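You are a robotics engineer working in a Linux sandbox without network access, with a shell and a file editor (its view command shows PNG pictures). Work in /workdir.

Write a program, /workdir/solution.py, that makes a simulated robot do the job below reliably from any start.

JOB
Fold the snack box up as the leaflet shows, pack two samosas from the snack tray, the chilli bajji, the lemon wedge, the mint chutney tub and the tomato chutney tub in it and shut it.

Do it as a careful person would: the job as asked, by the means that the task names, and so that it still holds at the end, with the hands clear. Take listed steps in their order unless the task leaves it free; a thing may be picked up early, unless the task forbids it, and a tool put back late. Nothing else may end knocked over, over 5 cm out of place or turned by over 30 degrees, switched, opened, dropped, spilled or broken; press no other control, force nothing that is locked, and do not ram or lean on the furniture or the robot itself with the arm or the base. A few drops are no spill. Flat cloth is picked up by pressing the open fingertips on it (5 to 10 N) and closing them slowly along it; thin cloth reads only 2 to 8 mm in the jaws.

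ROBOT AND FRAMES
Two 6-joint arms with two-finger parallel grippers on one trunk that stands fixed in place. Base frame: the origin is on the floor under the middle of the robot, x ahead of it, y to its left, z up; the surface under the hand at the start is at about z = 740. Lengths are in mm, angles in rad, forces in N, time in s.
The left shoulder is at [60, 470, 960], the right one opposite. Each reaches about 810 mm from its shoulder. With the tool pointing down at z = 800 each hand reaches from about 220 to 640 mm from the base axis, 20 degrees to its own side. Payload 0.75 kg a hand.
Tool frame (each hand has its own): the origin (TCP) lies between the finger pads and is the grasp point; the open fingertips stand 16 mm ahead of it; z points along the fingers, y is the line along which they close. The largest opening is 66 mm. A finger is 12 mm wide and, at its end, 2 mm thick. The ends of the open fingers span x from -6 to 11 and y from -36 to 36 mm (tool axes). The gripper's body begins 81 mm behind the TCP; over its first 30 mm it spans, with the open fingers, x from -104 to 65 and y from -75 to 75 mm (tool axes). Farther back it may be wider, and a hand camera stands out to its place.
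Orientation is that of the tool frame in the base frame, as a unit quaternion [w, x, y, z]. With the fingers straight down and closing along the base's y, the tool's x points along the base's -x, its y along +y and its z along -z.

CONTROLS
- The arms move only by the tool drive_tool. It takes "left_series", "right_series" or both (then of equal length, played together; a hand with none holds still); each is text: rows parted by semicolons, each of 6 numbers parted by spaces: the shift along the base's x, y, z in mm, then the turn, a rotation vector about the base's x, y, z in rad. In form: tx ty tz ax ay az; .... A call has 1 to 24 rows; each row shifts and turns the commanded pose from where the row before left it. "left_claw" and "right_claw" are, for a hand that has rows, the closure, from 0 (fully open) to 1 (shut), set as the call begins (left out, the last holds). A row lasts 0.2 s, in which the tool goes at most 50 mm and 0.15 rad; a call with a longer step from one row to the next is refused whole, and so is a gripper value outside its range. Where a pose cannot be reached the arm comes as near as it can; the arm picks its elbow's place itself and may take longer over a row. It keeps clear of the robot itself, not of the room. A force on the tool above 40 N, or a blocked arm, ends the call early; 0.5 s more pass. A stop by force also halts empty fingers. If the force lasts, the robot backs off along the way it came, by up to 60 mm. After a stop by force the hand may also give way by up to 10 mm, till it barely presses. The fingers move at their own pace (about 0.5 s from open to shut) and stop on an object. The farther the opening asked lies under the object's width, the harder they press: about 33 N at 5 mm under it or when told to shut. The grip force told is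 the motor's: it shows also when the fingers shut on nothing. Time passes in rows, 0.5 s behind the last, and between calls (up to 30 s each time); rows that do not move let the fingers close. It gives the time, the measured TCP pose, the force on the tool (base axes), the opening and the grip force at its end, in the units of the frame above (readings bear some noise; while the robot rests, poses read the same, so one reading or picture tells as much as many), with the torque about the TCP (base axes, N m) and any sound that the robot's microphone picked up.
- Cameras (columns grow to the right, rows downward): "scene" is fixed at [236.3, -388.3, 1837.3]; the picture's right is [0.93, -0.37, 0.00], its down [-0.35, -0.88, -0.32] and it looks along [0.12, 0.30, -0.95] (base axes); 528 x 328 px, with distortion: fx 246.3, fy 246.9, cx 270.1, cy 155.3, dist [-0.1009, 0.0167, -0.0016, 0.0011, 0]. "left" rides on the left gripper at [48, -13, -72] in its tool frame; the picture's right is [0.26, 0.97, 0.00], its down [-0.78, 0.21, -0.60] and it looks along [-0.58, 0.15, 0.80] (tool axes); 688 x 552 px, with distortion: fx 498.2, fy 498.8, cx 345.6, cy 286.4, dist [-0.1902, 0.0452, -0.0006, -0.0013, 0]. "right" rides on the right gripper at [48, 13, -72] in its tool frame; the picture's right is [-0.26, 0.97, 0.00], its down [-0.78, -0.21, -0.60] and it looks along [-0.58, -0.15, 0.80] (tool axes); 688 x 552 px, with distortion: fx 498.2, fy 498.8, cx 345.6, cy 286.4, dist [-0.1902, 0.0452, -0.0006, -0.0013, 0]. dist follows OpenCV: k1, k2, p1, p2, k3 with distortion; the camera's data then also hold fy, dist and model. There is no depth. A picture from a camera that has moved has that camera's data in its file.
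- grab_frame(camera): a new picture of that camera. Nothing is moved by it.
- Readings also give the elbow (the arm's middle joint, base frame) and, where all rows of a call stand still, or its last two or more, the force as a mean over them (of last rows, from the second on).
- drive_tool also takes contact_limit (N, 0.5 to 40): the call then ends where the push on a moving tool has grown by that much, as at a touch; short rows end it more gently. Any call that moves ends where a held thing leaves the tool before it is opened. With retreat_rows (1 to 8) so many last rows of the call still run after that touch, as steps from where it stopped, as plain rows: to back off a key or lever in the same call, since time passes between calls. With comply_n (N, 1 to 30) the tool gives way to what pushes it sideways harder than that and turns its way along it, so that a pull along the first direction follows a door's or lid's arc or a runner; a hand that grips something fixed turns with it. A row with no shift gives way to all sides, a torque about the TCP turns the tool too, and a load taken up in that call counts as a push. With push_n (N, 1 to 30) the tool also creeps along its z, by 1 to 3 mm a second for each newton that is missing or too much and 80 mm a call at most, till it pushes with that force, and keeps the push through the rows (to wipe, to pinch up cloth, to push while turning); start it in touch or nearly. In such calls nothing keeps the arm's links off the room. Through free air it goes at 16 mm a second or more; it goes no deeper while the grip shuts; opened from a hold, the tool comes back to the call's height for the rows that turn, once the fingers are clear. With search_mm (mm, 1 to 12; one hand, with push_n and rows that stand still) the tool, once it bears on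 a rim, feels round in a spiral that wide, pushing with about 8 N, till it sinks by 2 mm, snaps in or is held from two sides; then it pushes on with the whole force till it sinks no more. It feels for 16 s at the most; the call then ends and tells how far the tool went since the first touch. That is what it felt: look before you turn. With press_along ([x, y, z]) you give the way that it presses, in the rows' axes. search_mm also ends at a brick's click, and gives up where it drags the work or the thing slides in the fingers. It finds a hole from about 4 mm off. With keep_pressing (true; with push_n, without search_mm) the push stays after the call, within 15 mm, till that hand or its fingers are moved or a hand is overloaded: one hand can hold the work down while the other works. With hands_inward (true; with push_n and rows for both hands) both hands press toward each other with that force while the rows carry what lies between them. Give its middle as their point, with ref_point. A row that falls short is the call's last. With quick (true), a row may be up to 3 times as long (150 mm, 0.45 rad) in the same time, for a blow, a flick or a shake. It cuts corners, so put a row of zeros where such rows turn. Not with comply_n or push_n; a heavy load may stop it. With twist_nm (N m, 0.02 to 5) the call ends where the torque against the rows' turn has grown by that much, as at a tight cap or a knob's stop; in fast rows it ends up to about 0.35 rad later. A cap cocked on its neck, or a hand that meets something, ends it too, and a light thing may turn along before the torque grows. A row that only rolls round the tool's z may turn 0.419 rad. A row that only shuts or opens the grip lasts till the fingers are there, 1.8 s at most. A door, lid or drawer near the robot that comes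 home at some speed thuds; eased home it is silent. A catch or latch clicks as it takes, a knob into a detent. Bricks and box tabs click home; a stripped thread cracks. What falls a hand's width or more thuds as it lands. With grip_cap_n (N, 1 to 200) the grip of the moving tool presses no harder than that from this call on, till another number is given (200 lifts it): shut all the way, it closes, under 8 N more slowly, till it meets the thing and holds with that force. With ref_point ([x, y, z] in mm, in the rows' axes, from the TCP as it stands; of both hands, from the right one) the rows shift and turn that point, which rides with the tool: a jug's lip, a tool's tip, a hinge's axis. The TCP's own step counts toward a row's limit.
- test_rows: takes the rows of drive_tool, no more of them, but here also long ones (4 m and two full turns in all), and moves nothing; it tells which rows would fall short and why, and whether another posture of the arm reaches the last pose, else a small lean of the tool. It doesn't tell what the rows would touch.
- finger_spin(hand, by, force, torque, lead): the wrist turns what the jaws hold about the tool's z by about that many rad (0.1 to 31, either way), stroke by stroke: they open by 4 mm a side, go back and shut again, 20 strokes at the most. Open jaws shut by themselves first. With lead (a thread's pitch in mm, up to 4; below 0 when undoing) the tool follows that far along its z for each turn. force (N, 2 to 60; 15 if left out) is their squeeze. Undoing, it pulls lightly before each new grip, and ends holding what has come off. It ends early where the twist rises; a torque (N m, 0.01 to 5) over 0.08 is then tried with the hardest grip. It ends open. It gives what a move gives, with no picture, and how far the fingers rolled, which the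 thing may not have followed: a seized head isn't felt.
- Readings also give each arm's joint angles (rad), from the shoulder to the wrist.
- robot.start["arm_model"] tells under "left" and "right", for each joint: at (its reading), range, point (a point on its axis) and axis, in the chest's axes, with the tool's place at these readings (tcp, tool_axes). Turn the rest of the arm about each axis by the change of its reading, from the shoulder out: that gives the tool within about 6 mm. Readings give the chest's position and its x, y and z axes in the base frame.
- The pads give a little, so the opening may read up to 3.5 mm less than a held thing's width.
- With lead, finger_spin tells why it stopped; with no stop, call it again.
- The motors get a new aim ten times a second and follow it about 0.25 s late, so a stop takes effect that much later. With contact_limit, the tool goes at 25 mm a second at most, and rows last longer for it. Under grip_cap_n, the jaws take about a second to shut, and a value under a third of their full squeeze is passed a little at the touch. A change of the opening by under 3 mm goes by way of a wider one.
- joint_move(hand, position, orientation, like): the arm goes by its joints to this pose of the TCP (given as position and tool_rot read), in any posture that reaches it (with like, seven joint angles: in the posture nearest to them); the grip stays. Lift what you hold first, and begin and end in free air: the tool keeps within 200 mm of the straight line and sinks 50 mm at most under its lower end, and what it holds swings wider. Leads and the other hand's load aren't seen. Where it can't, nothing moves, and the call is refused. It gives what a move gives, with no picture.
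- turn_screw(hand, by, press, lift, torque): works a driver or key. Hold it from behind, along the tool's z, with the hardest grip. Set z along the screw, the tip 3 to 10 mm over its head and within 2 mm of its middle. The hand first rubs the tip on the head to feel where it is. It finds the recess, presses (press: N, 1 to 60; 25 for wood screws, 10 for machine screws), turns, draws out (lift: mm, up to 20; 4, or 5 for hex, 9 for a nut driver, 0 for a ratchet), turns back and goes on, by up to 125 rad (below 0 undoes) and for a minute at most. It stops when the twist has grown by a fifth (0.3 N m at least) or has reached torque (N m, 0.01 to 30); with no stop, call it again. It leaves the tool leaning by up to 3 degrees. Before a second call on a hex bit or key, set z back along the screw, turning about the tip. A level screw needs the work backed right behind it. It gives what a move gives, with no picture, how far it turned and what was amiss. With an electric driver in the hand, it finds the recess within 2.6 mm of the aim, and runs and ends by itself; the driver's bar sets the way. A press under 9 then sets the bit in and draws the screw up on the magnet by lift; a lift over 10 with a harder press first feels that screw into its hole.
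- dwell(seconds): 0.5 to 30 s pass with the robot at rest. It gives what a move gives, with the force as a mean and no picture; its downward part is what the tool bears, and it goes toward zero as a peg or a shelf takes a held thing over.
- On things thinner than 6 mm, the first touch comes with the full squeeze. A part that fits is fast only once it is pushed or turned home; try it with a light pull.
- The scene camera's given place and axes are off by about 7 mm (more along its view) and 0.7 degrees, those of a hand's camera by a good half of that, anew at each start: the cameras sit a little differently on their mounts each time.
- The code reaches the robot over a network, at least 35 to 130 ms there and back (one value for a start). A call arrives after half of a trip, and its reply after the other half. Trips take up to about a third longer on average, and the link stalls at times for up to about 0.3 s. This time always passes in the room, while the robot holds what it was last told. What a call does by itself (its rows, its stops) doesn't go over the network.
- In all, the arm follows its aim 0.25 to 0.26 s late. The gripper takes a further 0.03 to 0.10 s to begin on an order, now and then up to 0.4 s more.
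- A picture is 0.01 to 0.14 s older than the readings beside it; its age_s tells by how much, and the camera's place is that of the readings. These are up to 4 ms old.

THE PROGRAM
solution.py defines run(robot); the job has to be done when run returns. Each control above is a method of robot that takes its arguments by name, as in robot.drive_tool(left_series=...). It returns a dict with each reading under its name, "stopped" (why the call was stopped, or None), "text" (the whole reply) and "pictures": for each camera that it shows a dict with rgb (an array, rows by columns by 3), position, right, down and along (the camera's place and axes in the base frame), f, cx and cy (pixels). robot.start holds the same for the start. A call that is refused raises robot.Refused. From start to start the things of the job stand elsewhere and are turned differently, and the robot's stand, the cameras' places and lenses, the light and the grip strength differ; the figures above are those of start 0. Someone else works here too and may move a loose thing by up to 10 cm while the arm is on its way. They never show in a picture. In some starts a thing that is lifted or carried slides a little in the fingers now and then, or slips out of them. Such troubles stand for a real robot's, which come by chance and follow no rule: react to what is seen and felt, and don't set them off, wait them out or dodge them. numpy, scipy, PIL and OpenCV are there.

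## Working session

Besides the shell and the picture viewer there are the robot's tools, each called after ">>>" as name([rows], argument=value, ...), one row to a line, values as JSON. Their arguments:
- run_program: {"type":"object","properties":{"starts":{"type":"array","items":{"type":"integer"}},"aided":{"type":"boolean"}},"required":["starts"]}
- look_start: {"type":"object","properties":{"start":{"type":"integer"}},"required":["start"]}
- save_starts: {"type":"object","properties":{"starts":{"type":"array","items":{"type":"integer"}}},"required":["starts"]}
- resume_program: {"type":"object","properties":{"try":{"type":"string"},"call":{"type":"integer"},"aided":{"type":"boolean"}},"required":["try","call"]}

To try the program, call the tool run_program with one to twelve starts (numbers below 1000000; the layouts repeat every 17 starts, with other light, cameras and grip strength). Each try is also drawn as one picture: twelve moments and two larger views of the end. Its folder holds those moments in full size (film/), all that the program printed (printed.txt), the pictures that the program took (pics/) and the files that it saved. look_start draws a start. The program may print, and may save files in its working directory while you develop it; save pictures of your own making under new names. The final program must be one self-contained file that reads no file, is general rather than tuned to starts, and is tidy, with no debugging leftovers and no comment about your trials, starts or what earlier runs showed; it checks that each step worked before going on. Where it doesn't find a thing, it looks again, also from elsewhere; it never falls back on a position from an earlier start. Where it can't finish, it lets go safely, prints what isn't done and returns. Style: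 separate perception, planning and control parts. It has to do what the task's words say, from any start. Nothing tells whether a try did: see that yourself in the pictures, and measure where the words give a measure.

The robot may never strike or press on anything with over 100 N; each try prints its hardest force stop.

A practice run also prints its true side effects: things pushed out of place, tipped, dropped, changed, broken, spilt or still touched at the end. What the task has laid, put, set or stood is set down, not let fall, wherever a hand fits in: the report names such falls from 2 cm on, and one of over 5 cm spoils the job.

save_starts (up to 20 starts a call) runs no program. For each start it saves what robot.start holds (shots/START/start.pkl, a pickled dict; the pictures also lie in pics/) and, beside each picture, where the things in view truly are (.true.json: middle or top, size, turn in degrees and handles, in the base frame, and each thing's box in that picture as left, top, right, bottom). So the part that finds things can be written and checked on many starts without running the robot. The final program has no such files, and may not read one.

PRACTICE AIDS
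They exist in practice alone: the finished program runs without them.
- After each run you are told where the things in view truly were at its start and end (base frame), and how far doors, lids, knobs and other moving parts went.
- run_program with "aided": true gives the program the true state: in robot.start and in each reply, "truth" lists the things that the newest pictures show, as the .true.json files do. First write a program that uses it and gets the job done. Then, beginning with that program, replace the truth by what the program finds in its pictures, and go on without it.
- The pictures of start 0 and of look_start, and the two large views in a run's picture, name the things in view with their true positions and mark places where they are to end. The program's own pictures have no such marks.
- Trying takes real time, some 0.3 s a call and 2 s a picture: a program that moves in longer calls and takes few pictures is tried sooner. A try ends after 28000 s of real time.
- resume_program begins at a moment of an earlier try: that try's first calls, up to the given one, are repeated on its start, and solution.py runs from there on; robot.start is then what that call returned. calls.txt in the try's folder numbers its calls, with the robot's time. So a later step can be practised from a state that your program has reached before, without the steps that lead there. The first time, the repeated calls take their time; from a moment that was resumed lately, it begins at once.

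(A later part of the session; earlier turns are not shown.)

```bash
cd /workdir && cat src/g_job.py
```

```text
# ======================================================================================
# The job
# ======================================================================================

# Hand poses for calibration, from the blank's floor: ahead, aside, height; heading, lean, roll.
CALIBRATION = [(-90, 170, 960, 20, 0, 0), (-40, 130, 850, 50, 20, 40), (-20, 130, 835, 60, 35, -50),
               (-110, 200, 850, -10, 10, -30)]
# Places on the table that are looked over, one after another, for a thing that is missing.
LOOKOUTS = [vec(x, side * y, TABLE_Z) for x, y in
            [(460, 430), (640, 380), (320, 440), (520, 580), (700, 520), (540, 200), (300, 220), (420, 30)]
            for side in (1, -1)]
TRIES = 4
GRIP_ON_FOOD = 8.0              # N
EASY_REACH = 660.0              # from a shoulder; what lies farther is first brought nearer
LOCKED = ("front", "top", "inner", "side+", "side-", "front ear+", "front ear-")      # by the tabs
DOUBLED = 12.3                  # the jaws read less than this on the finished front wall


def trace(*words):
    pass


def in_degrees(**angles):
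    return {name: rad(angle) for name, angle in angles.items()}


def front_states(*rows):
    return [in_degrees(front=front, top=top, inner=inner) for front, top, inner in rows]


class Worker:
    """Getting about, looking and holding: what all steps of the job are made of."""

    def __init__(self, robot):
        self.robot = robot
        self.world = World(robot.start["pictures"]["scene"])
        self.rig = Rig(robot, self.world)
        self.arms = self.rig.arms
        self.left, self.right = self.arms["left"], self.arms["right"]
        self.plan = PackPlanner(self.rig)
        self.states = [{}]              # how the creases being worked on may stand after a mishap
        self.leads = []                 # where to look first for a thing that is missing
        self.searches = 0

    # ---- getting about ---------------------------------------------------------------

    def travel(self, arm, T, opening=None):
        stations = self.plan.route(arm, T, arm.opening if opening is None else opening)
        self.rig.play(arm.through(stations, claw=opening))
        arm.learn()

    def park(self, *arms):
        for arm in arms:
            T = frame(leaning(0.0), (320, -400 * SIDE[arm.hand], 1000))
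            if np.linalg.norm(arm.target()[:3, 3] - T[:3, 3]) > 30:
                self.travel(arm, T)

    def let_go(self, arm, opening=None, distance=40):
        """Ease off, open the jaws if asked, and draw back along the fingers."""
        T = arm.target()
        arm.follow([T])
        if opening is not None:
            arm.grip(opening)
        arm.follow([drawn_back(T, distance)], 90)
        self.world.jostle()

    # ---- looking at the box ----------------------------------------------------------

    def overlook(self):
        return View("scene", self.robot.grab_frame(camera="scene")["pictures"]["scene"])

    def view_of(self, arm, point, height):
        """A picture of a point of the box, from the hand's own side."""
        point = apply(self.world.box(), point)
        self.travel(arm, self.plan.view(arm.hand, point, SIDE[arm.hand] * np.pi / 2, height), OPEN)
        return arm.look()

    def inspect(self, arm, point, states=({},), height=240):
        if not self.world.see_box(self.view_of(arm, point, height), states=states):
            raise Trouble("the box does not look as expected")

    def inspect_both_ends(self, states=({},)):
        views = []
        for arm, x in ((self.left, 40), (self.right, -110)):
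            views.append(self.view_of(arm, vec(x * self.plan.near(), 0, 10), 290))
            self.park(arm)
        if not self.world.see_box(*views, states=states):
            raise Trouble("the box does not look as expected")

    def find_box_again(self):
        """Find the box anew, wherever it has gone, and see how its creases stand."""
        world, scene = self.world, self.overlook()
        _, place = find_box(world, scene, yaw_of(world.box()) + rad(np.arange(-45, 46, 3)))
        shift, turn = step_between(world.box(), place)
        if np.linalg.norm(shift) > 16 or abs(turn[2]) > rad(5):
            world.put_box(place, [8, 8, 0.04])
        world.loosen("box", [4, 4, 0.02])
        self.inspect_both_ends(self.states)
        self.states = [{}]

    # ---- looking for things ----------------------------------------------------------

    def hand_for(self, point):
        return self.left if point[1] > self.world.box()[1, 3] - 60 else self.right

    def note_things(self, view, whole=0.75):
        """Bring the list of things up to date from a picture; gives those that it shows."""
        plan, to_camera = self.plan, inverse(self.world.camera(view))
        glimpsed = [thing for thing in find_things(self.world, view) if plan.on_free_table(thing.place())]
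        found = [thing for thing in glimpsed if thing.whole >= whole]
        old = [thing for thing in plan.things if all(thing.distance(new) > 28 for new in found)]
        old.sort(key=lambda thing: bool(view.lens.shows(apply(to_camera, thing.cloud())).all())
                 and not plan.in_box(thing))
        plan.things = [thing for name, number in NUMBER.items()
                       for thing in [t for t in found + old if t.name == name][:number]]
        self.leads += [thing.place() for thing in glimpsed if self.is_missing(thing.name)
                       and all(thing.distance(known) > 28 for known in plan.things)]
        trace("things", view, glimpsed)
        return found

    def is_missing(self, name):
        return sum(thing.name == name for thing in self.plan.things) < NUMBER[name]

    def look_over(self, point, height=320):
        arm = self.hand_for(point)
        self.park(self.arms[OTHER[arm.hand]])
        self.travel(arm, self.plan.view(arm.hand, point, bearing_of(arm.hand, point), height), OPEN)
        view = arm.look()
        self.note_things(view)
        return view

    def look_for_missing(self):
        """Follow up the leads and look the table over, each time from a little elsewhere."""
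        aside = rot_z(2.4 * self.searches) @ (55 * EX) * (self.searches > 0)
        lookouts = [point + aside for point in LOOKOUTS]
        for _ in range(len(LOOKOUTS) + 8):
            if not any(map(self.is_missing, NUMBER)) or not lookouts:
                break
            with suppress(Trouble):
                self.look_over(self.leads.pop() if self.leads else lookouts.pop(0))
        self.leads = []
        if any(map(self.is_missing, NUMBER)):
            self.searches += 1
            raise Trouble("the %s cannot be seen" % next(filter(self.is_missing, NUMBER)))

    # ---- holding and moving the box --------------------------------------------------

    def press_on(self, arm, T, force):
        self.travel(arm, shifted(T, 25 * EZ), 0)
        arm.follow([T, T], 60, push=[np.zeros(3), force])
        trace("hold", arm)

    def hold(self, arm, spots, avoid, force=-20 * EZ, height=CARD):
        """Press shut fingers on one of some spots of the card, off the other hand's way."""
        self.press_on(arm, self.plan.press(arm.hand, spots, avoid, height=height), force)

    def expect_card(self, arm, what):
        trace("pinch", arm)
        if not 0.8 < arm.opening < 4.5:
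            raise Trouble("the %s is not between the jaws" % what)

    def take_wall(self, arm, T):
        self.travel(arm, drawn_back(T, 45), 26)
        arm.follow([T], 70)
        arm.grip(0)
        self.expect_card(arm, "side wall")

    def box_moved(self, place):
        self.world.put_box(place, [6, 6, 0.04])
        self.inspect_both_ends()

    def drag_blank(self, place):
        """Slide the flat blank to a place under two fingertips."""
        move = place @ inverse(self.world.box())
        ends = [[(50, 0), (30, 0)], [(-250, 0), (-210, 0)]][::self.plan.near()]
        starts = {}
        for arm, spots in zip((self.left, self.right), ends):
            starts[arm] = self.plan.press(arm.hand, spots, move=move)
            self.press_on(arm, starts[arm], -6 * EZ)
        self.rig.play(*(arm.along([T, move @ T], 45, -6 * EZ + 2.5 * unit(step_between(T, move @ T)[0]))
                        for arm, T in starts.items()))
        for arm in starts:
            trace("dragged", arm)
            self.let_go(arm)
        self.park(self.right)
        self.box_moved(place)

    def slide_box(self, place):
        """Take the box to a place by its near wall."""
        move = place @ inverse(self.world.box())
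        first, T = self.plan.wall_pinch("right", (-60, -40, -20, 0), 22, move=move)
        self.take_wall(self.right, first)
        self.right.follow([shifted(T, 4 * EZ), shifted(move @ T, 4 * EZ), move @ T], 45)
        self.let_go(self.right, 26, 45)
        self.park(self.right)
        self.box_moved(place)

    def make_room(self, choose, bring):
        """Get the box to a place that suits the next step, after taking the tubs out of its way."""
        for _ in range(3):
            place, needed = choose()
            staying = np.allclose(place, self.world.box())
            for name in (MINT, TOMATO):
                tub = next(thing for thing in self.plan.things if thing.name == name)
                if closest(needed[:, :2], tub.cloud()[:, :2]) < (3 if staying else 8):
                    self.move_thing(tub, list(self.plan.places_aside(tub, needed)))
                    self.park(self.left, self.right)
            if staying:
                return
            trace("bring", place[:2, 3], np.degrees(yaw_of(place)))
            bring(place)

    # ---- moving things ---------------------------------------------------------------

    def home_in(self, arm, thing, places):
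        """Look at a thing from close above until the grasp is sure; gives it and where it leads."""
        grasp, foot = self.plan.choose_grasp(arm.hand, thing, places)
        for _ in range(4):
            self.travel(arm, grasp.eyeing(), OPEN)
            alike = [t for t in self.note_things(arm.look(), 0.55) if t.name == thing.name
                     and t.distance(thing) < 130 and not self.plan.in_box(t)]
            if not alike:
                self.plan.things = [t for t in self.plan.things if t is not thing]
                self.leads.append(thing.place())
                raise Trouble("the %s is not where it was" % thing.name)
            thing = min(alike, key=thing.distance)
            grasp, foot = self.plan.choose_grasp(arm.hand, thing, places, grasp.pose)
            shift, turn = step_between(arm.target(), grasp.eyeing())
            if np.linalg.norm(shift) < 20 and np.linalg.norm(turn) < 0.3:
                break
        return grasp, foot

    def set_down(self, arm, T, opening):
        arm.follow([shifted(T, 12 * EZ)], 80, slips=0)
        arm.follow([T], 25, -1.5 * EZ, slips=0)
        trace("down", arm)
        arm.grip(opening, grip_cap_n=200)
        self.let_go(arm, distance=60)

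    def move_thing(self, thing, places):
        """Pick a thing up and set it down at one of some places."""
        arm = self.hand_for(thing.place())
        self.park(self.arms[OTHER[arm.hand]])
        grasp, foot = self.home_in(arm, thing, places)
        thing, move = grasp.thing, grasp.move_to(foot)
        path = self.plan.carry_path(arm.hand, grasp, foot)
        above = drawn_back(grasp.pose, 42)
        self.travel(arm, above, grasp.opening)
        arm.settle(above)
        arm.follow([drawn_back(grasp.pose, 8)], 50)
        arm.follow([grasp.pose], 25, -2.0 * EZ * (thing.kind.low == 0))
        arm.grip(0, grip_cap_n=GRIP_ON_FOOD)
        held, sunk = arm.opening, (arm.pose() - grasp.pose)[2, 3] * EZ
        trace("gripped", arm)
        if abs(held - thing.kind.width) > 11:
            arm.grip(grasp.opening, grip_cap_n=200)
            raise Trouble("the %s is not between the jaws" % thing.name)
        self.plan.things.remove(thing)
        try:
            arm.follow([grasp.pose, shifted(grasp.pose, 15 * EZ)], 40, slips=0)
            arm.follow(path, 130, slips=0)
            trace("carried", arm)
            if arm.opening < 0.6 * held:
                raise Trouble("the %s slipped out" % thing.name)
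            self.set_down(arm, shifted(move @ grasp.pose, sunk), min(OPEN, held + 12))
        except Trouble:
            self.leads += [thing.place(), arm.tip() * [1, 1, 0] + TABLE_Z * EZ]
            if arm.opening > 0.6 * held and arm.squeeze > 2:
                arm.follow([shifted(arm.target(), 30 * EZ), path[0]], 60)
                self.set_down(arm, grasp.pose, grasp.opening)
            arm.grip(grasp.opening, grip_cap_n=200)
            raise
        self.plan.things.append(Thing(thing.name, move @ thing.pose))
        if self.plan.within_walls(foot):
            self.look_in(arm)
        else:
            self.look_over(foot[:3, 3], 240)

    def look_in(self, arm):
        middle = self.world.box()[:3, 3]
        self.travel(arm, self.plan.view(arm.hand, middle, bearing_of(arm.hand, middle), 260), OPEN)
        view = arm.look()
        self.world.see_box(view)
        self.note_things(view)

    # ---- ways of folding -------------------------------------------------------------

    def push_over(self, arm, bite, start, kept):
        """Push a side wall far over, let the crease set, and come away."""
        self.states = [{bite.name: angle} for angle in rad([15, 40, 62, 85])]
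        poses, forces = self.plan.push_stroke(bite, start, SIDE_PUSH, kept)
        arm.follow(poses[:1], 60, forces[0], OPEN)
        arm.follow(poses, 30, forces)
        trace("pushed", arm)
        self.rig.wait(12)
        poses, forces = self.plan.push_stroke(bite, SIDE_PUSH, rad(55), rad(70))
        arm.follow(poses, 40, np.array(forces) * np.linspace(1, 0, len(forces))[:, None])
        arm.follow([shifted(arm.target(), 60 * EZ)], 80)
        self.world.assume(bite.name, rad(85), rad(6))

    def twist(self, arm, bite, deepest, seconds):
        """Pinch a small flap and turn it well past where it is to stay."""
        name, kept = bite.name, kept_angle(deepest)
        poses = self.plan.twist_stroke(bite, self.world.angle(name), deepest)
        self.states = [{name: angle} for angle in (0, kept / 2, kept)]
        self.travel(arm, drawn_back(poses[0], 35), 28)
        arm.follow(poses[:1], 70)
        arm.grip(0)
        self.expect_card(arm, name.strip("+-"))
        arm.follow(poses, 120)
        self.expect_card(arm, name.strip("+-"))
        self.rig.wait(seconds)
        arm.follow(self.plan.twist_stroke(bite, deepest, kept), 120)
        self.let_go(arm, 24, 35)
        self.world.assume(name, kept, rad(5))
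        self.states = [{}]

    def squeeze(self, arm, name):
        """Press a wing nearly flat on the lid, so that it stays turned in a little more than upright."""
        plan = self.plan
        flip = plan.either_way_round(arm.hand, partial(plan.squeeze_stroke, name), "squeeze a wing")
< truncated lines 324-511 >
...ST
        point = PANELS[end].pivot * 1.1 + 20 * EZ
        for name in names:
            if not self.stands(name, 68):
                bite = self.plan.choose_twist(arm.hand, name, deepest)
                way = hands_cloud(self.plan.twist_stroke(bite, 0, deepest), 24)
                self.hold(holder, spots, way, -16 * EZ, height)
                self.inspect(arm, point)
                self.twist(arm, bite, deepest, 7)
                self.let_go(holder)
                self.park(holder, arm)
        self.inspect(arm, point)
        self.park(arm)
        for name in names:
            self.require(name, 68)

    def front_ears(self):
        self.make_room(self.plan.front_ears_place, self.slide_box)
        self.ears("front", self.left, self.right, [(-40, 0), (-65, 0), (-60, 45), (-60, -45)], CARD)

    def back_ears(self):
        self.make_room(self.plan.back_place, self.slide_box)
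        self.ears("back", self.right, self.left, [(91, 0), (91, 40), (91, -40)], WALL + CARD)

    # ---- the double front wall -------------------------------------------------------

    def rolled(self):
        """How far the inner wall has come round from lying flat."""
        return sum(self.world.angle(name) for name in lineage("inner"))

    def front_wall(self):
        plan, arm, helper = self.plan, self.left, self.right
        if self.rolled() > rad(90):
            return
        self.make_room(plan.front_wall_place, self.slide_box)
        bite = plan.choose_edge("left", "inner", ROLL)
        way = plan.edge_stroke(bite, ROLL)[0]
        self.inspect(arm, vec(130, 0, 0))
        self.park(arm)
        self.states = front_states((0, 0, 0), (20, 1, 1), (50, 10, 3), (50, 56, 14))
        pinches = plan.wall_pinch("right", (-40, -55, -68), 20, hands_cloud(way[::2], OPEN))
        self.get_under(arm, bite, ROLL, helper, pinches, 24, plan.box_way(3, 0, -22))
        self.lift_by_edge(arm, bite, ROLL, UNROLL, 5)
        arm.follow([shifted(arm.target(), 40 * EZ)], 80)
        self.let_go(helper, 26, 45)
        self.park(helper)
        self.inspect(arm, vec(110, 0, 20), self.states)
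        self.park(arm)
        if self.rolled() < rad(90):
            raise Trouble("the front wall has not gone over")

    def hold_for_front(self, rows):
        """Hold the floor down; gives the way round in which the left hand works on the front."""
        plan = self.plan
        flip = plan.either_way_round("left", lambda f: [plan.astride(f, *row[:4]) for row in rows],
                                     "reach the front wall")
        way = [plan.astride(flip, *row[:4]) for row in rows] + [plan.on_front_wall(f, 50) for f in (1, -1)]
        self.hold(self.right, [(-60, 0), (-75, 0)], hands_cloud(way, 52), -22 * EZ)
        self.inspect(self.left, vec(90, 0, 20), height=200)
        return flip

    def pinch_and_ease(self, arm):
        """Pinch the double wall, which brings the tabs over their slots, and ease off to let them drop."""
        height = arm.target()[2, 3]

        def here():
            return shifted(arm.pose(), (height - arm.pose()[2, 3]) * EZ)

        for _ in range(4):
            for opening in (20, 15, 11, 7, 3, 0):
                arm.follow([here()], push=-5 * EZ * (opening < 15))
                arm.grip(opening, grip_cap_n=200)
                trace("doubled", arm)
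                if arm.opening < DOUBLED and opening < 11:
                    break
            if arm.opening < 6:
                raise Trouble("the inner wall is not between the jaws")
            pose, width = here(), arm.opening
            for opening, cap in ((0, 20), (0, 13), (0, 8), (0, 4), (width - 1, 200), (width + 2.2, 200)):
                if self.latched() or width > DOUBLED + 2:
                    break
                arm.follow([pose], 30, -12 * EZ, opening, grip_cap_n=cap)
                self.rig.wait(1.5)
                trace("eased", arm)
            arm.follow([pose], 30, -3 * EZ, width + 6, grip_cap_n=200)
            if self.latched():
                break
        arm.follow([arm.target()], claw=max(30, arm.opening))
        arm.follow([shifted(arm.target(), 75 * EZ)], 80)
        upright = dict.fromkeys(LOCKED, rad(90))
        self.inspect(arm, vec(90, 0, 20), [upright] + ([] if self.latched() else self.states), 200)
        self.require("front", 80)
        self.let_go(self.right)
        self.park(self.right, arm)

    def latched(self):
        return self.rig.clicks >= 2

    def inner_wall(self):
        plan, arm = self.plan, self.left
        self.states = front_states((50, 56, 14), (53, 55, 35), (53, 55, 60), (90, 79, 100))
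        if self.stands("front", 80):
            return
        self.rig.clicks = 0
        rows = CATCH if self.rolled() > rad(136) else TURN_DOWN
        flip = self.hold_for_front(rows)
        first = plan.astride(flip, *rows[0][:4])
        self.travel(arm, shifted(first, 32 * EZ), rows[0][2])
        arm.settle(shifted(first, 16 * EZ))
        for x, z, opening, tilt, along, down in rows:
            arm.follow([plan.astride(flip, x, z, opening, tilt)], 40, plan.box_way(along, 0, down), opening)
            trace("turn", arm, "snap")
            if arm.lag()[2] < -14:
                raise Trouble("the jaws have not got astride the front wall")
        self.pinch_and_ease(arm)

    def tabs(self):
        plan, arm = self.plan, self.left
        across = plan.either_way_round("left", lambda f: [plan.on_front_wall(f, 50)], "press on the front wall")
        for _ in range(3):
            self.inner_wall()
            self.travel(arm, plan.on_front_wall(across, 68), 0)
            arm.settle(plan.on_front_wall(across, 68))
            arm.follow([plan.on_front_wall(across, 51)] * 2, 30, [-3 * EZ, -27 * EZ])
            self.rig.wait(6)
            trace("latch", arm, "snap")
            self.let_go(arm)
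            if self.latched():
                break
            flip = self.hold_for_front(TURN_DOWN)
            self.travel(arm, plan.astride(flip, 77, 70, 32), 32)
            arm.follow([plan.astride(flip, 77, 15, 32)], 60)
            self.pinch_and_ease(arm)
        self.park(arm)
        if not self.latched():
            raise Trouble("the tabs have not clicked home")
        self.world.locked = set(LOCKED)
        for name in LOCKED:
            self.world.assume(name, rad(90), rad(1))

    # ---- the back and the lid --------------------------------------------------------

    def back_wall(self):
        plan, arm, helper = self.plan, self.right, self.left
        if self.stands("back", 25):
            return
        self.inspect(arm, vec(-290, 0, 0))
        self.park(arm)
        bite = plan.choose_edge("right", "flap", RAISE)
        avoid = np.vstack([hands_cloud(plan.edge_stroke(bite, RAISE)[0], OPEN), plan.lid_cloud(93, 13)])
        pinches = plan.wall_pinch("left", (-25, -40, -10), 20, avoid)
        self.states = [in_degrees(back=a, lid=1) for a in (0, 20, 39)]
        self.get_under(arm, bite, RAISE, helper, pinches, 35, -15 * EZ)
        self.lift_by_edge(arm, bite, RAISE, LOWER, 7)
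        arm.follow([shifted(arm.target(), plan.box_way(-25, 0, 45))], 80)
        self.let_go(helper, 26, 45)
        self.park(helper)
        self.inspect(arm, vec(-200, 0, 70), self.states, 260)
        self.park(arm)
        self.require("back", 25)

    def inspect_lid(self, arm):
        """Look at the open lid, which comes to rest higher or lower after each touch."""
        states = [dict(state, **in_degrees(back=back, lid=lid)) for state in self.states
                  for back, lid in ((38, 3), (32, 1), (26, -1))]
        self.inspect(arm, vec(-225, 0, 95), states, 230)
        self.states = [{}]

    def wings_and_flap(self):
        plan, arm, helper = self.plan, self.right, self.left
        self.hold(helper, [(-20, 0), (0, 0)], plan.lid_cloud(60, 10), -26 * EZ)
        self.inspect_lid(arm)
        for name in ("wing+", "wing-"):
            if not self.stands(name, 60):
                self.twist(arm, plan.choose_twist("right", name, WING_TWIST), WING_TWIST, 3)
                self.inspect_lid(arm)
            for enough in (93, 91, 90):
                if not self.stands(name, enough):
                    self.squeeze(arm, name)
                    self.inspect_lid(arm)
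            self.require(name, 90)
        if not self.stands("flap", 35):
            self.twist(arm, plan.choose_twist("right", "flap", rad(98)), rad(98), 2)
        self.let_go(helper, distance=60)
        self.park(helper)
        self.inspect(arm, vec(-220, 0, 90), height=260)
        self.park(arm)
        self.require("flap", 35)

    def pack(self, index):
        name, *slot = SLOTS_IN_BOX[index]
        due = [row[0] for row in SLOTS_IN_BOX[:index + 1]].count(name)
        for _ in range(4):
            self.look_for_missing()
            loose = [t for t in self.plan.things if t.name == name and not self.plan.in_box(t)]
            if NUMBER[name] - len(loose) >= due:
                return
            thing = min(loose, key=lambda t: t.place()[0])
            hand = self.hand_for(thing.place()).hand
            far_out = np.linalg.norm((thing.place() - shoulder(hand))[:2]) > EASY_REACH
            self.move_thing(thing, list(self.plan.places_nearer(hand, thing) if far_out else self.plan.slots(*slot)))
        raise Trouble("the %s does not lie in the box" % name)

    def swing_lid(self, flip):
        """Bring the lid over until its flap hangs before the front wall, and keep it there."""
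        plan, arm, helper = self.plan, self.right, self.left
        poses, forces = plan.swing_stroke(flip, SWING)
        avoid = np.vstack([hands_cloud(poses, OPEN)] + [plan.lid_cloud(91, lid) for lid in (20, 30, 42)])
        pinch = plan.wall_pinch("left", (40, 43, 37, 46, 34), 30, avoid)[0]
        self.take_wall(helper, pinch)
        helper.follow([pinch], push=-14 * EZ)
        self.travel(arm, plan.behind_lid(flip, *SWING[0][:4], 25), OPEN)
        arm.follow(poses, 70, forces)
        trace("swung", arm, "snap")
        self.let_go(helper, 22, 60)
        poses, forces = plan.swing_stroke(flip, SWING_ON)
        arm.follow(poses, 70, forces)
        arm.follow([plan.nested(flip, 66)], 20, -4 * EZ, NEST)
        trace("nested", arm, "snap")
        self.world.assume("back", rad(90), rad(2))
        self.world.assume("lid", rad(66), rad(3))
        self.world.loosen("box", [3, 3, 0.015])
        self.inspect(helper, vec(70, 0, 70), [{}, in_degrees(lid=42)], 220)
        self.require("lid", 55)

    def tuck_flap(self, flip, way, rows):
        """Bend the flap in behind the front wall while the lid comes down on it."""
        plan, arm, helper = self.plan, self.right, self.left
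        self.travel(helper, plan.before_flap(way, rows[0][0], min(rows[0][1], 80), rows[0][2], 25), 0)
        for lid, flap, down, force, weight in rows:
            self.rig.play(helper.along([plan.before_flap(way, lid, flap, down)], 40,
                                       plan.box_way(-force, 0, -0.3 * force)),
                          arm.along([plan.nested(flip, lid)], push=plan.box_way(1.2 * force, 0, -weight)))
            trace("tuck", helper, "snap")
            trace("nest", arm)
        self.rig.play(helper.along([drawn_back(helper.target(), 40)], 40), arm.along([arm.target()], push=-4 * EZ))
        helper.follow([plan.on_lid(way, 100, 105), plan.on_lid(way, 70, 98)], 80)

    def press_lid(self, way):
        for height in (74, 63, 52):
            self.left.follow([self.plan.on_lid(way, 70, height)], 40, -4 * EZ)
            trace("pressed", self.left)
            if self.left.lag()[2] < -7:
                raise Trouble("the lid does not go down")
        self.rig.wait(15)

    def shut(self):
        plan, world, arm, helper = self.plan, self.world, self.right, self.left
        self.park(arm, helper)
        self.inspect(helper, vec(-40, 0, 30), height=280)
        self.park(helper)
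        flap = world.angle("flap")
        ajar = [dict(in_degrees(back=a, lid=b), flap=flap) for a, b in ((36, 3), (45, 20), (52, 35), (55, 50))]
        self.states = ajar + [in_degrees(back=87, lid=81, flap=87)]
        flip = plan.either_way_round("right", lambda f: plan.swing_stroke(f, SWING + SWING_ON)[0], "swing the lid")
        way = plan.either_way_round("left", lambda f: [plan.before_flap(f, *row[:3]) for row in TUCK],
                                    "tuck the flap in")
        if self.closed_by(171):
            self.travel(helper, plan.on_lid(way, 70, 110), 0)
        elif self.closed_by(160):
            self.travel(arm, drawn_back(plan.nested(flip, 78), 30), NEST)
            arm.follow([plan.nested(flip, 78)], 25)
            self.tuck_flap(flip, way, TUCK[-3:])
        else:
            self.swing_lid(flip)
            self.tuck_flap(flip, way, TUCK)
        self.press_lid(way)
        self.states = self.states + [in_degrees(back=87, lid=93, flap=87)]
        self.let_go(arm)
        self.let_go(helper)
        for name in ("back", "lid", "flap", "wing+", "wing-"):
            world.assume(name, rad(90), rad(2))
        self.park(arm)
        self.inspect(helper, vec(40, 0, 45), self.states)
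        self.park(helper)
        if not self.closed_by(171):
            raise Trouble("the lid is not down")

    def closed_by(self, degrees):
        """Whether the lid has come round so far from lying flat; 180 is shut."""
        return self.world.angle("back") + self.world.angle("lid") > rad(degrees)

    # ---- mishaps ---------------------------------------------------------------------

    def stand_clear(self):
        """Ease off, let go of the card and take both hands away."""
        for arm in self.arms.values():
            with suppress(Trouble, self.robot.Refused):
                if arm.target()[2, 3] < TABLE_Z + 230:
                    self.let_go(arm, min(OPEN, arm.opening + 20) if arm.opening > 0.6 else None, 55)
        for arm in self.arms.values():
            with suppress(Trouble, self.robot.Refused):
                self.park(arm)

    def attempt(self, step):
        """Do a step, looking again after each mishap; gives what went wrong if it stays undone."""
        trouble = None
        for _ in range(TRIES):
            try:
                if trouble is not None and step != self.calibrate:
                    self.find_box_again()
                step()
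                self.states = [{}]
                return None
            except (Trouble, self.robot.Refused) as error:
                trouble = error
                trace("TROUBLE", str(error))
                self.stand_clear()
        return trouble


def run(robot):
    job = Job(robot)
    steps = job.steps()
    for index, (_, step) in enumerate(steps):
        trouble = job.attempt(step)
        if trouble is not None:
            print("Not done: %s. Stopped because %s." % ("; ".join(w for w, _ in steps[index:]), trouble))
            return
    job.stand_clear()
    print("The box is folded, packed and shut.")
```

```bash
cd /workdir && sed -n 320,515p src/g_job.py
```

```text
    def squeeze(self, arm, name):
        """Press a wing nearly flat on the lid, so that it stays turned in a little more than upright."""
        plan = self.plan
        flip = plan.either_way_round(arm.hand, partial(plan.squeeze_stroke, name), "squeeze a wing")
        before, beside, astride, wedged, over, level = plan.squeeze_stroke(name, flip)
        self.travel(arm, before, 56)
        arm.follow([beside, astride], 50)
        arm.follow([wedged], 50, claw=36)
        arm.follow([over], 40, 2.5 * unit(step_between(wedged, over)[0]))
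        trace("over", arm, "snap")
        arm.grip(13)
        arm.follow([level], 40, claw=18)
        trace("level", arm, "snap")
        arm.grip(8.5)
        self.rig.wait(8)
        trace("squeezed", arm, "snap")
        arm.follow([arm.target()], claw=OPEN)
        arm.follow([drawn_back(arm.target(), 50)], 90)
        self.world.jostle()
        self.states = [{name: rad(99)}, {name: rad(77)}]

    def get_under(self, arm, bite, rows, helper, pinches, lift, force):
        """Put a fingertip under the blank's end while the other hand lifts the box by its wall."""
        self.travel(arm, self.plan.before_edge(bite, rows, 20, 35), OPEN)
        self.world.see_box(arm.look())
        arm.follow([self.plan.before_edge(bite, rows, 16, 2)])
        arm.learn()
        self.take_wall(helper, pinches[0])
        helper.follow([shifted(pinches[0], lift * EZ)], 50)
        arm.follow([self.plan.before_edge(bite, rows, 0, 1)], 40)
        trace("under", arm)
        helper.follow([shifted(pinches[0], 3 * EZ), pinches[1], pinches[1]], 50, [0 * force, 0.2 * force, force])
        trace("hold", helper)

    def lift_by_edge(self, arm, bite, rows, back_rows, seconds):
        poses, forces = self.plan.edge_stroke(bite, rows)
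        arm.follow(poses[1:], 40, forces[1:])
        trace("lifted", arm)
        self.rig.wait(seconds)
        poses, forces = self.plan.edge_stroke(bite, back_rows)
        arm.follow(poses, 50, forces)


class Job(Worker):
    """The steps, in the leaflet's order.  Each does what is still to do of it, and checks it."""

    def steps(self):
        return [("find the blank", self.calibrate),
                ("find the things to pack", self.survey),
                ("fold the near side up", self.first_side),
                ("fold both sides up", self.sides),
                ("turn the front ears in", self.front_ears),
                ("fold the front wall up and over", self.front_wall),
                ("turn the inner wall down", self.inner_wall),
                ("press the inner wall's tabs home", self.tabs),
                ("turn the back ears in", self.back_ears),
                ("fold the back wall up", self.back_wall),
                ("fold the lid's wings and flap in", self.wings_and_flap),
                *(("pack a " + slot[0], partial(self.pack, index)) for index, slot in enumerate(SLOTS_IN_BOX)),
                ("shut the lid", self.shut)]

    def stands(self, name, degrees):
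        return self.world.angle(name) > rad(degrees)

    def require(self, name, degrees):
        if not self.stands(name, degrees):
            raise Trouble("the %s stands at only %.0f degrees" % (name, np.degrees(self.world.angle(name))))

    # ---- first look round ------------------------------------------------------------

    def fly(self, poses):
        """Take both hands, well above everything, to their poses."""
        self.rig.play(*(arm.through([self.world.readings_for(hand, poses[hand])], claw=OPEN)
                        for hand, arm in self.arms.items()))
        for arm in self.arms.values():
            arm.learn()

    def calibrate(self):
        """Find the blank, and from it and the fingers' outlines the errors of arms and cameras."""
        world, views = self.world, []
        world.forget()
        aside = {hand: frame(leaning(0.0), (300, -400 * SIDE[hand], 1060)) for hand in HANDS}
        self.fly(aside)
        scenes = [self.overlook(), View("scene", self.robot.start["pictures"]["scene"])]
        _, place = find_box(world, scenes[0], rad(np.arange(0, 360, 3)))
        world.put_box(place, [8, 8, 0.04])
        world.see_box(scenes[0])
        self.plan.leaflet = find_leaflet(world, scenes)
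        x, y = np.clip(place[:2, 3], (390, -60), (450, 60))
        for dx, dy, z, *angles in CALIBRATION:
            heading, lean, roll = rad(angles)
            self.fly({hand: frame(leaning(s * heading, lean, s * roll), (x + dx, y - s * dy, z))
                      for hand, s in SIDE.items()})
            views += [arm.look() for arm in self.arms.values()]
        self.fly(aside)
        for hand in HANDS:
            if world.see_fingers([view for view in views if view.camera == hand]) < 0.8:
                raise Trouble("the fingers cannot be made out")
        if sum(not world.see_box(view) for view in views) > 2:
            raise Trouble("the blank cannot be made out")

    def survey(self):
        plan = self.plan
        for arm in self.arms.values():
            self.note_things(arm.look())
        self.look_for_missing()
        food = [thing for thing in plan.things if thing.kind is not TUB]
        middle = np.mean([thing.place() for thing in food], 0)
        plan.tray = find_tray(self.world, [self.look_over(middle + shift, 340) for shift in (-40 * EY, 40 * EY)], food)
        trace("tray", plan.tray[:2, 3], np.degrees(yaw_of(plan.tray)), plan.leaflet[:2, 3])
        self.park(self.left, self.right)

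    # ---- the sides -------------------------------------------------------------------

    def first_side(self):
        """With nothing to grip on the flat blank, crease its far side by lifting the near edge,
        so that this edge stays off the table; then scoop it up and bend the near wall in the jaws."""
        plan, world, s = self.plan, self.world, self.plan.near()
        near, far, bite = side_wall(s), side_wall(-s), plan.fork()
        if self.stands(near, 12):
            return
        self.make_room(plan.blank_place, self.drag_blank)
        holder, arm = (self.left, self.right)[::s]
        self.states = [{near: rad(a), far: rad(b)} for a, b in ((0, 0), (0, 15), (35, 15))]
        self.press_on(holder, plan.prise_hold(), -24 * EZ)
        self.travel(arm, shifted(plan.prising(0, 9), 25 * EZ), OPEN)
        self.world.see_box(arm.look())
        arm.follow([shifted(plan.prising(0, 7), 8 * EZ), plan.prising(0, 5)], 25, [np.zeros(3), -1.5 * EZ])
        self.rig.play(arm.along([plan.prising(0, -1)], 20, plan.box_way(0, -9 * s, -2)),
                      holder.along([holder.target()], push=plan.box_way(0, 3 * s, -24)))
        poses, forces = plan.prise_stroke(0, PRISE_ANGLE)
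        arm.follow(poses, 30, forces)
        trace("prised", arm)
        self.rig.wait(2)
        poses, forces = plan.prise_stroke(PRISE_ANGLE, rad(5))
        arm.follow(poses, 60, np.array(forces) * np.linspace(1, 0.6, len(forces))[:, None])
        self.rig.play(arm.along([plan.prising(rad(5), 12)], 30), holder.along([holder.target()], push=-24 * EZ))
        poses, forces = plan.scoop_stroke()
        arm.follow([shifted(poses[0], 12 * EZ)], 60)
        arm.learn()
        trace("edge", arm, "snap")
        arm.follow(poses[:2], 30, forces[:2])
        arm.follow(poses[2:], 60, forces[2:])
        for opening in (OPEN, 40, bite.opening - 1):
            poses, forces = plan.fork_stroke(max(opening, bite.opening))
            arm.follow(poses[:1], 50, forces[0], opening)
        trace("forked", arm, "snap")
        self.let_go(holder, distance=50)
        self.park(holder)
        arm.follow(poses[1:], 60, forces[1:])
        trace("bent", arm)
        world.put_box(plan.after_fork(), [4, 4, 0.03])
        world.assume(far, rad(15), rad(2))
        self.inspect(holder, vec(30, 0, 0), [{near: rad(69)}, {near: 0}])
        self.require(near, 50)
        way = plan.push_stroke(bite, rad(70), SIDE_PUSH, 0)[0][::3]
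        self.hold(holder, [(60, -30 * s), (75, -50 * s)], hands_cloud(way, OPEN))
        self.push_over(arm, bite, rad(70), rad(35))
        self.let_go(holder)
        self.park(holder)
        for ear in ("front ear", "back ear"):
            world.assume(ear + near[-1], rad(-3), rad(3))
        self.inspect(arm, vec(0, 40 * s, 10), self.states)
        self.park(arm)

    def sides(self):
        plan = self.plan
        for name in ("side+", "side-"):
            angle = self.world.angle(name)
            if self.stands(name, 75):
                continue
            hand, bite = plan.choose_push(name, SIDE_PUSH)
            arm, holder = self.arms[hand], self.arms[OTHER[hand]]
            away = -np.sign(bite.along * PANELS[name].axis[0])
            way = plan.push_stroke(bite, angle, SIDE_PUSH, angle)[0][::3]
            self.hold(holder, [(away * 30, 0), (away * 45, 0), (away * 65, 0)], hands_cloud(way, OPEN))
            self.inspect(arm, PANELS[name].pivot * [1, 0.7, 1])
            angle = self.world.angle(name)
            outside = plan.push_stroke(bite, angle, SIDE_PUSH, angle, 7)[0][0]
            self.travel(arm, shifted(outside, 35 * EZ), OPEN)
            arm.follow([outside], 50)
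            self.push_over(arm, bite, angle, angle)
            self.let_go(holder)
            self.park(holder)
            self.inspect(arm, PANELS[name].pivot * [1, 0.5, 1], self.states)
            self.park(arm)
            self.require(name, 75)

    # ---- ears ------------------------------------------------------------------------

    def ears(self, end, arm, holder, spots, height):
        names, deepest = [end + " ear+", end + " ear-"], TWIST
        point = PANELS[end].pivot * 1.1 + 20 * EZ
        for name in names:
            if not self.stands(name, 68):
                bite = self.plan.choose_twist(arm.hand, name, deepest)
```

```bash
cd /workdir && cat src/e_folding.py
```

```text
# Lifting a chain of three panels by its free edge with one finger.  Each row has the angles of
# the three creases and the hand's lean (degrees), the finger's overlap with the edge, and its
# forces along and across the card.
ROLL = [(7, 0, 0, 35, 12, 0, 0), (17, 8, 7, 22, 10, 1, 4.5), (36, 8, 7, 14, 10, 1, 3.5),
        (60, 7, 6, 8, 11, 1, 3), (75, 7, 6, 6, 11, 0, 3), (90, 7, 6, 4, 10, 0, 3),
        (93, 20, 12, 0, 10, 0, 8), (93, 42, 11, 0, 10, 0, 6.5), (84, 50, 11, 0, 10, 3, 6),
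        (85, 70, 11, 0, 10, 3, 6), (87, 90, 11, 0, 10, 2, 7), (87, 92, 22, 0, 10, 2, 10)]
UNROLL = [(87, 88, 20, 0, 10, 0, 3), (80, 65, 20, 0, 10, 0, 2), (60, 55, 20, 0, 10, 0, 0)]
RAISE = [(3, 0, 0, 35, 12, 0, 0), (17, 14, 3, 22, 12, 0.5, 2), (36, 12, 3, 16, 12, 0.5, 1.5),
         (60, 10, 2, 16, 14, 0, 1), (90, 9, 2, 25, 16, 0, 1), (93, 13, 3, 25, 16, 0, 2)]
LOWER = [(80, 5, 1, 0, 12, 0, 0), (62, 0, 0, 0, 12, 0, 0), (45, 0, 0, 0, 12, 0, 0)]

# Scooping up the blank's near edge: its tilt, how far under and below the edge the fingertip is,
# the hand's lean and slant, and the forces inward and upward.
SCOOP = [(0, -7, -2.5, 19, 0, 0, 0), (0, 3.5, -1, 22, 0, 2, -1), (8, 6, 6, 29, 0, 2, 1),
         (20, 15, 8, 42, 5, 2, 2), (30, 25, 5, 45, 15, 2, 2), (36, 28, 3, 45, 15, 2, 2)]
# Setting it down with the near wall in the jaws: its tilt, the wall's slope, how far the blank
# has come toward the robot, and the force downward.
FORK = [(25, 25, 0, -0.8), (15, 35, 0, 1), (7, 50, 12, 2), (2, 62, 30, 3), (0, 70, 50, 3)]
PRISE_ANGLE = rad(35)
SIDE_PUSH = rad(150)
TWIST = rad(150)
WING_TWIST = rad(138)

# Turning the inner wall down with the jaws astride the front: the inner fingertip's place (x, z),
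# the opening, the hand's tilt, and the forces along x and z.  CATCH does the same for an inner
# wall that has sprung back level.
TURN_DOWN = [(135, 75, 54, 0, 0, 0), (87, 73, 54, 0, -1, -1), (60, 60, 54, 0, 0, -3),
             (57, 50, 52, 0, 1, -6), (57, 38, 50, 0, 2, -12), (62, 27, 44, 0, 3, -10),
             (68, 19, 36, 6, 3, -8), (75, 15, 28, 10, 3, -6)]
CATCH = [(90, 63, 56, -35, 0, 0), (53, 62, 56, -35, -4, 0), (55, 47, 46, -20, -4, -2),
         (58, 32, 42, -4, -1, -6), (66, 19, 34, 6, 2, -7), (74, 15, 28, 10, 3, -6)]

# Getting a wing and the lid between the jaws as a wedge, and then flat: the fingertips' middle
# (along the lid, in from the wing's crease, off the lid) and the hand's roll.
SQUEEZE = [(-338, -28, 7, 24), (-286, -28, 7, 24), (-286, -4, 8, 24), (-286, -2, 16, 24), (-286, 14, 16, 24),
           (-286, 23, 10, 3)]

# Swinging the lid over with a finger's back: the angles of the back wall and the lid, how far up
# the lid the finger is, the hand's lean, and the forces across and along the lid.
SWING = [(38, 0, 168, 65, 0, 0), (60, 3, 168, 58, 0.6, 0), (88, 8, 164, 50, 1, 0.5),
         (91, 20, 158, 45, 3, 1.5), (91, 40, 145, 35, 2.5, 2)]
SWING_ON = [(91, 55, 100, 22, 2.5, 1.5), (90, 62, 62, 16, 3.5, 2), (89, 65, 44, 16, 4, 2),
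            (89, 66, 44, 40, 4, 0)]
# Bending the flap in behind the front wall: the angles of the lid and the flap, how far down the
# flap the finger is, the force on the flap and that on the lid.
TUCK = [(66, 52, 26, 0, 4), (68, 70, 26, 2, 3), (71, 92, 26, 3.5, 3), (74, 116, 25, 5, 3),
        (77, 119, 23, 5, 4), (80, 117, 20, 5, 6), (83, 108, 16, 5, 8)]
NEST = 58.0                     # the opening at which one finger is on the lid, the other behind it


def sweep(start, end, step):
    return np.linspace(start, end, int(abs(end - start) / rad(step)) + 2)


def with_midpoints(rows):
    rows = np.array(rows, float)
    return np.insert(rows, range(1, len(rows)), (rows[1:] + rows[:-1]) / 2, 0)


class FoldPlanner(Planner):
    """The strokes that fold the box, as poses and the forces to exert at them."""

    # ---- the first wall, from a blank that lies flat ----------------------------------

    def fork(self):
        s = self.near()
        return Bite(side_wall(s), -45 * s, rad(20), rad(15) * s, -s)

    def tilted(self, tilt, bend=0.0, shift=0.0):
        """The blank's frames when it is lifted about its far crease."""
        s = self.near()
        hinge = turned_about(PANELS[side_wall(-s)].pivot, EX * s * tilt)
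        return panel_frames(self.world.box() @ frame(p=(0, s * shift, 0)) @ hinge, {side_wall(s): bend})

    def prise_place(self):
        """Where along the box its near edge is lifted, so that both hands reach their places."""
        return np.clip(20 - self.near() * self.world.box()[1, 3], -30, 58)

    def prising(self, angle, beyond=0.0):
        """The pose in which a fingertip bears on the near edge of the tilted blank."""
        s, reach = self.near(), 2 * HALF + WALL + beyond
        R = rot(EX * s * 0.8 * angle) @ oriented(vec(0.2, -0.12 * s, -1), EY)
        tip = vec(self.prise_place(), s * (reach * np.cos(angle) - HALF), 1 + reach * np.sin(angle))
        return self.world.box() @ placed(tip, R, self.fork().trailing_tip(OPEN))

    def prise_stroke(self, start, end):
        angles = sweep(start, end, 5)
        return ([self.prising(a) for a in angles],
                [self.box_way(*rot(EX * self.near() * a) @ [0, -9 * self.near(), 1]) for a in angles])

    def prise_hold(self):
        """The pose that holds the far wall down.  It leaves room for the motors' aims too, for
        the robot keeps these apart, and they lie beyond the hands that push."""
        s, raised = self.near(), box_cloud(self.tilted(rad(36)))
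        way = [shifted(self.prising(rad(4)), self.box_way(0, -58 * s, 45)), self.prising(PRISE_ANGLE),
               self.scoop_stroke()[0][-1]]
        return self.press(HANDS[s < 0], [(self.prise_place() + ahead, -114 * s) for ahead in (15, 28, 40)],
                          np.vstack([raised[raised[:, 2] > TABLE_Z + 14], hands_cloud(way, OPEN)]))

    def scoop_stroke(self):
        bite, poses, forces = self.fork(), [], []
        for tilt, under, below, lean, slant, inward, upward in SCOOP:
            tip = apply(bite.crease(self.tilted(rad(tilt))), [0, bite.width - under, -CARD / 2 - below])
            R = bite.crease(self.tilted(0.0))[:3, :3] @ bite.axes(rad(90 - lean), rad(slant) * self.near())
            poses.append(placed(tip, R, bite.trailing_tip(OPEN)))
            forces.append(self.box_way(0, -inward * self.near(), upward))
        return poses, forces

    def fork_stroke(self, opening=None):
        return ([self.fork().holding(self.tilted(rad(tilt), rad(slope - tilt), shift), opening)
                 for tilt, slope, shift, _ in FORK], [-row[3] * EZ for row in FORK])

    def after_fork(self):
        return self.world.box() @ frame(p=(0, self.near() * FORK[-1][2], 0))

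    # ---- pushing a wall over ---------------------------------------------------------

    def push_stroke(self, bite, start, end, kept, clear=0.0):
        """Push a wall on with the trailing finger, the fingers about down."""
        poses, forces = [], []
        for angle in sweep(start, end, 8):
            frames = self.world.frames(**{bite.name: angle})
            lean, overlap, grab = (np.interp(angle, rad([20, 50, 85]), values) for values in
                                   (rad([12, 10, 4]), (7.5, 9, 13), (4, 3, 0)))
            poses.append(bite.pushing(frames, np.pi / 2 - angle - lean, overlap, clear))
            forces.append(bite.crease(frames)[:3, :3]
                          @ [0, -grab, crease_moment(angle, kept) / (bite.width - 5)])
        return poses, forces

    def choose_push(self, name, deepest):
        """The hand and the bite that push a wall over from where it rests."""
        angle, card, fixtures = self.world.angle(name), box_cloud(self.world.frames()), self.fixtures()

        def room(choice):
            hand, bite = choice
            poses = self.push_stroke(bite, angle, deepest, angle)[0]
            return self.room(hand, [shifted(poses[0], 35 * EZ)] + poses[::4], OPEN, fixtures, card)

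        return best(((slant ** 2, (hand, Bite(name, along, 0.0, slant, flip))) for hand, along, slant, flip
                     in product(HANDS, (45, -45), rad([0, 18, -18, 32, -32]), (1, -1))),
                    room, 20, "push a side up")

    # ---- twisting small flaps --------------------------------------------------------

    def twist_stroke(self, bite, start, end):
        return [bite.pinching(self.world.frames(**{bite.name: a})) for a in sweep(start, end, 15)]

    def _pinches(self, hand, name):
        """Ways to pinch an ear, a wing or the lid's flap, with their costs."""
        panel = PANELS[name]
        for flip in (1, -1):
            if "ear" in name:
                crease = crease_frame(self.world.frames(), name)
                upward, outward = np.sign(crease[2, 0]), rot_z(bearing_of(hand, crease[:3, 3]))
                for sway in rad([0, 4, 8]):
                    yield 4 * sway, Bite(name, 6 * upward, 0.0, -np.pi / 2 * upward, flip, 33,
                                         rot(-sway * outward[:, 1]))
            elif "wing" in name:
                for slant in rad([55, 65, 75, 85]):
                    yield (slant - rad(55)) / 2, Bite(name, (-296 - panel.pivot[0]) * panel.axis[0], 0.0,
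                                                slant * panel.axis[0], flip, 31)
            else:
                for along, slant in product((0, 40, -40), rad([0, 20, -20, 40, -40, 55, -55])):
                    yield abs(along) / 200 + abs(slant) / 2, Bite(name, along, 0.0, slant, flip, 17)

    def choose_twist(self, hand, name, deepest):
        avoid = np.vstack([self.fixtures(), self.other_arm(hand)])

        def room(bite):
            poses = self.twist_stroke(bite, self.world.angle(name), deepest)
            return self.room(hand, [drawn_back(poses[0], 35)] + poses, 0, avoid)

        return best(self._pinches(hand, name), room, 25, "turn the " + name.strip("+-"))

    def squeeze_stroke(self, name, flip):
        lid, panel = self.world.frames()["lid"], PANELS[name]
        return [lid @ placed(panel.pivot * EY + vec(x, 0, z) - inward * panel.out,
                             oriented(EX, flip * (EZ + np.tan(rad(roll)) * panel.out)))
                for x, inward, z, roll in SQUEEZE]

    # ---- the front and the back ------------------------------------------------------

    def edge_stroke(self, bite, rows):
        poses, forces = [], []
        for *angles, lean, overlap, grab, force in with_midpoints(rows):
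            frames = self.world.frames(**dict(zip(lineage(bite.name)[::-1], rad(angles))))
            poses.append(bite.pushing(frames, rad(90 - sum(angles) - lean), overlap))
            forces.append(bite.crease(frames)[:3, :3] @ [0, -grab, force])
        return poses, forces

    def before_edge(self, bite, rows, outward, upward):
        """The stroke's first pose, but short of the edge."""
        return shifted(self.edge_stroke(bite, rows[:2])[0][0],
                       self.box_way(*PANELS[bite.name].out) * outward + upward * EZ)

    def edge_room(self, hand, bite, rows, avoid):
        way = [self.before_edge(bite, rows, 16, 2)] + self.edge_stroke(bite, rows)[0][::2]
        return min(self.room(hand, way[:2], OPEN, avoid), self.room(hand, way, OPEN))

    def edge_bites(self, name):
        """Ways to get a finger under the blank's front or back end, with their costs."""
        alongs = (0,) if name == "inner" else (20, -20, 50, -50)
        return [(slant ** 2 + abs(along) / 200, Bite(name, along, 0.0, slant, flip))
                for along, slant, flip in product(alongs, rad([0, 15, -15]), (1, -1))]

    def choose_edge(self, hand, name, rows):
        fixtures = self.fixtures()
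        return best(self.edge_bites(name), lambda bite: self.edge_room(hand, bite, rows, fixtures), 20,
                    "get under the blank's end")

    def either_way_round(self, hand, poses_for, what):
        """Of the hand's two ways round, 1 and -1, the one with more room for some poses."""
        other = self.other_arm(hand)
        return best([(0, 1), (0, -1)], lambda flip: self.room(hand, poses_for(flip), 30, other), 40, what)

    def astride(self, flip, x, z, opening, tilt=0.0):
        """The pose with the jaws astride the front wall and the inner fingertip at (x, z)."""
        R = rot_y(-rad(tilt)) @ oriented(-EZ, flip * EX)
        return self.world.box() @ placed(vec(x, 0, z), R, TIP - [0, flip * opening / 2, 0])

    def on_front_wall(self, flip, z):
        return self.world.box() @ placed(vec(89, 0, z), oriented(-EZ, flip * EY))

    # ---- the lid ---------------------------------------------------------------------

    def lid_frames(self, back, lid, flap=52):
        return self.world.frames(back=rad(back), lid=rad(lid), flap=rad(flap))

    def behind_lid(self, flip, back, lid, up, lean, clear=0.0, opening=OPEN):
        point = apply(self.lid_frames(back, lid)["lid"], [-HALF - WALL - up, 0, -1 - clear])
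        R = self.world.box()[:3, :3] @ rot_y(-rad(lean)) @ oriented(-EZ, flip * EX)
        return placed(point, R, TIP + [0, flip * (opening / 2 + 1), 0])

    def swing_stroke(self, flip, rows):
        return ([self.behind_lid(flip, *row[:4]) for row in rows],
                [self.lid_frames(*row[:2])["lid"][:3, :3] @ [row[5], 0, row[4]] for row in rows])

    def nested(self, flip, lid):
        return self.behind_lid(flip, 90, lid, 44, 73 - lid / 2, opening=NEST)

    def lid_cloud(self, back, lid):
        frames = self.lid_frames(back, lid, np.degrees(self.world.angle("flap")))
        return box_cloud({name: T for name, T in frames.items() if "lid" in lineage(name)})

    def before_flap(self, flip, lid, flap, down, clear=0.0):
        point = apply(self.lid_frames(90, lid, flap)["flap"], PANELS["flap"].pivot * EX - [down, 0, 2 + clear])
        return placed(point, self.world.box()[:3, :3] @ rot_y(rad(45)) @ oriented(-EZ, flip * EX))

    def on_lid(self, flip, x, z):
        return self.world.box() @ placed(vec(x, 0, z), rot_y(rad(30)) @ oriented(-EZ, flip * EX))

    # ---- where to work ---------------------------------------------------------------

    def footprint(self, zone=NOTHING):
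        """Points on the table under the box as it is folded, and in a zone, in the box's frame."""
        return np.vstack([box_cloud(panel_frames(np.eye(4), self.world.angles())), zone]) * [1, 1, 0]

    def _work_place(self, xs, ys, ideal, room, zone=NOTHING):
        """A place for the box, and the points on the table that it needs free to get and be there.

        With the box supposed at a place, room(points) tells how well the hands can work on it.
        Tubs count against a place only as a cost, for they can be set aside.
        """
        here, tubs = self.world.box(), [thing for thing in self.things if thing.kind is TUB]
        fixed, loose = self.fixtures(tubs), np.vstack([NOTHING] + [tub.cloud()[::3] for tub in tubs])
        card, needed = (cKDTree(self.footprint(extra)[:, :2]) for extra in (NOTHING, zone))

        def gap(place, points):
            return min(tree.query(apply(inverse(T), points)[:, :2])[0].min(initial=99)
                       for tree, T in ((needed, place), (card, blend(here, place, 0.5))))

        def room_at(place):
            least = gap(place, fixed) - 4
            with self.world.supposing(place):
                return least if least <= 0 else min(least, room(fixed))

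        places = [(0.25 + np.hypot(x - ideal[0], y - ideal[1]) / 150 + abs(turn), on_table(x, y, np.pi / 2 + turn))
                  for x, y, turn in product(xs, ys, rad([0, 6, -6]))]
        if (xs[0] - 6 < here[0, 3] < xs[-1] + 8 and ys[0] - 6 < here[1, 3] < ys[-1] + 6
                and abs(yaw_of(here) - rad(90)) < rad(9)):
            places.append((0.0, here))
        place = best([(cost + 0.5 * (gap(T, loose) < (3 if T is here else 10)), T) for cost, T in places],
                     room_at, 9, "make room for the work")
        return place, np.vstack([apply(place, self.footprint(zone))] + [
            apply(blend(here, place, u), self.footprint()) for u in (0.3, 0.65)])

    def blank_place(self):
        def room(_):
            least = min(self.room("right", poses, 40) for poses in (
                [self.prising(0), self.prising(PRISE_ANGLE)], self.scoop_stroke()[0][1::2], self.fork_stroke()[0][::2]))
            with suppress(Trouble):
                return least if least <= 0 or self.prise_hold() is not None else 0
            return 0

        return self._work_place((422, 430, 440), range(-90, 71, 10), (430, 20), room,
                                self.footprint() + [0, FORK[-1][2], 0])

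    def _twist_room(self, hand, name, deepest=TWIST):
        strokes = (self.twist_stroke(bite, 0, deepest) for _, bite in self._pinches(hand, name))
        return max(self.room(hand, [drawn_back(poses[0], 35)] + poses[::2], 0) for poses in strokes)

    def front_ears_place(self):
        return self._work_place((350, 365, 380, 395), range(-70, 81, 10), self.world.box()[:2, 3],
                                lambda _: min(self._twist_room("left", "front ear" + s) for s in "+-"))

    def front_wall_place(self):
        def room(fixed):
            return max(self.edge_room("left", bite, ROLL, fixed) for _, bite in self.edge_bites("inner")) - 3

        return self._work_place((350, 365, 380, 395), range(-90, 81, 10), self.world.box()[:2, 3], room)

    def back_place(self):
        behind = np.mgrid[-425:-360:10, -10:51:10, :1].reshape(3, -1).T

        def room(_):
            ear = self._twist_room("right", "back ear-")
            with self.world.supposing(back=rad(39), lid=rad(2)):
                return min(ear, *(self._twist_room("right", "wing" + s, WING_TWIST) - 5 for s in "+-"))

        return self._work_place((365, 380, 390), range(-10, 41, 10), (378, 20), room, behind)
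```

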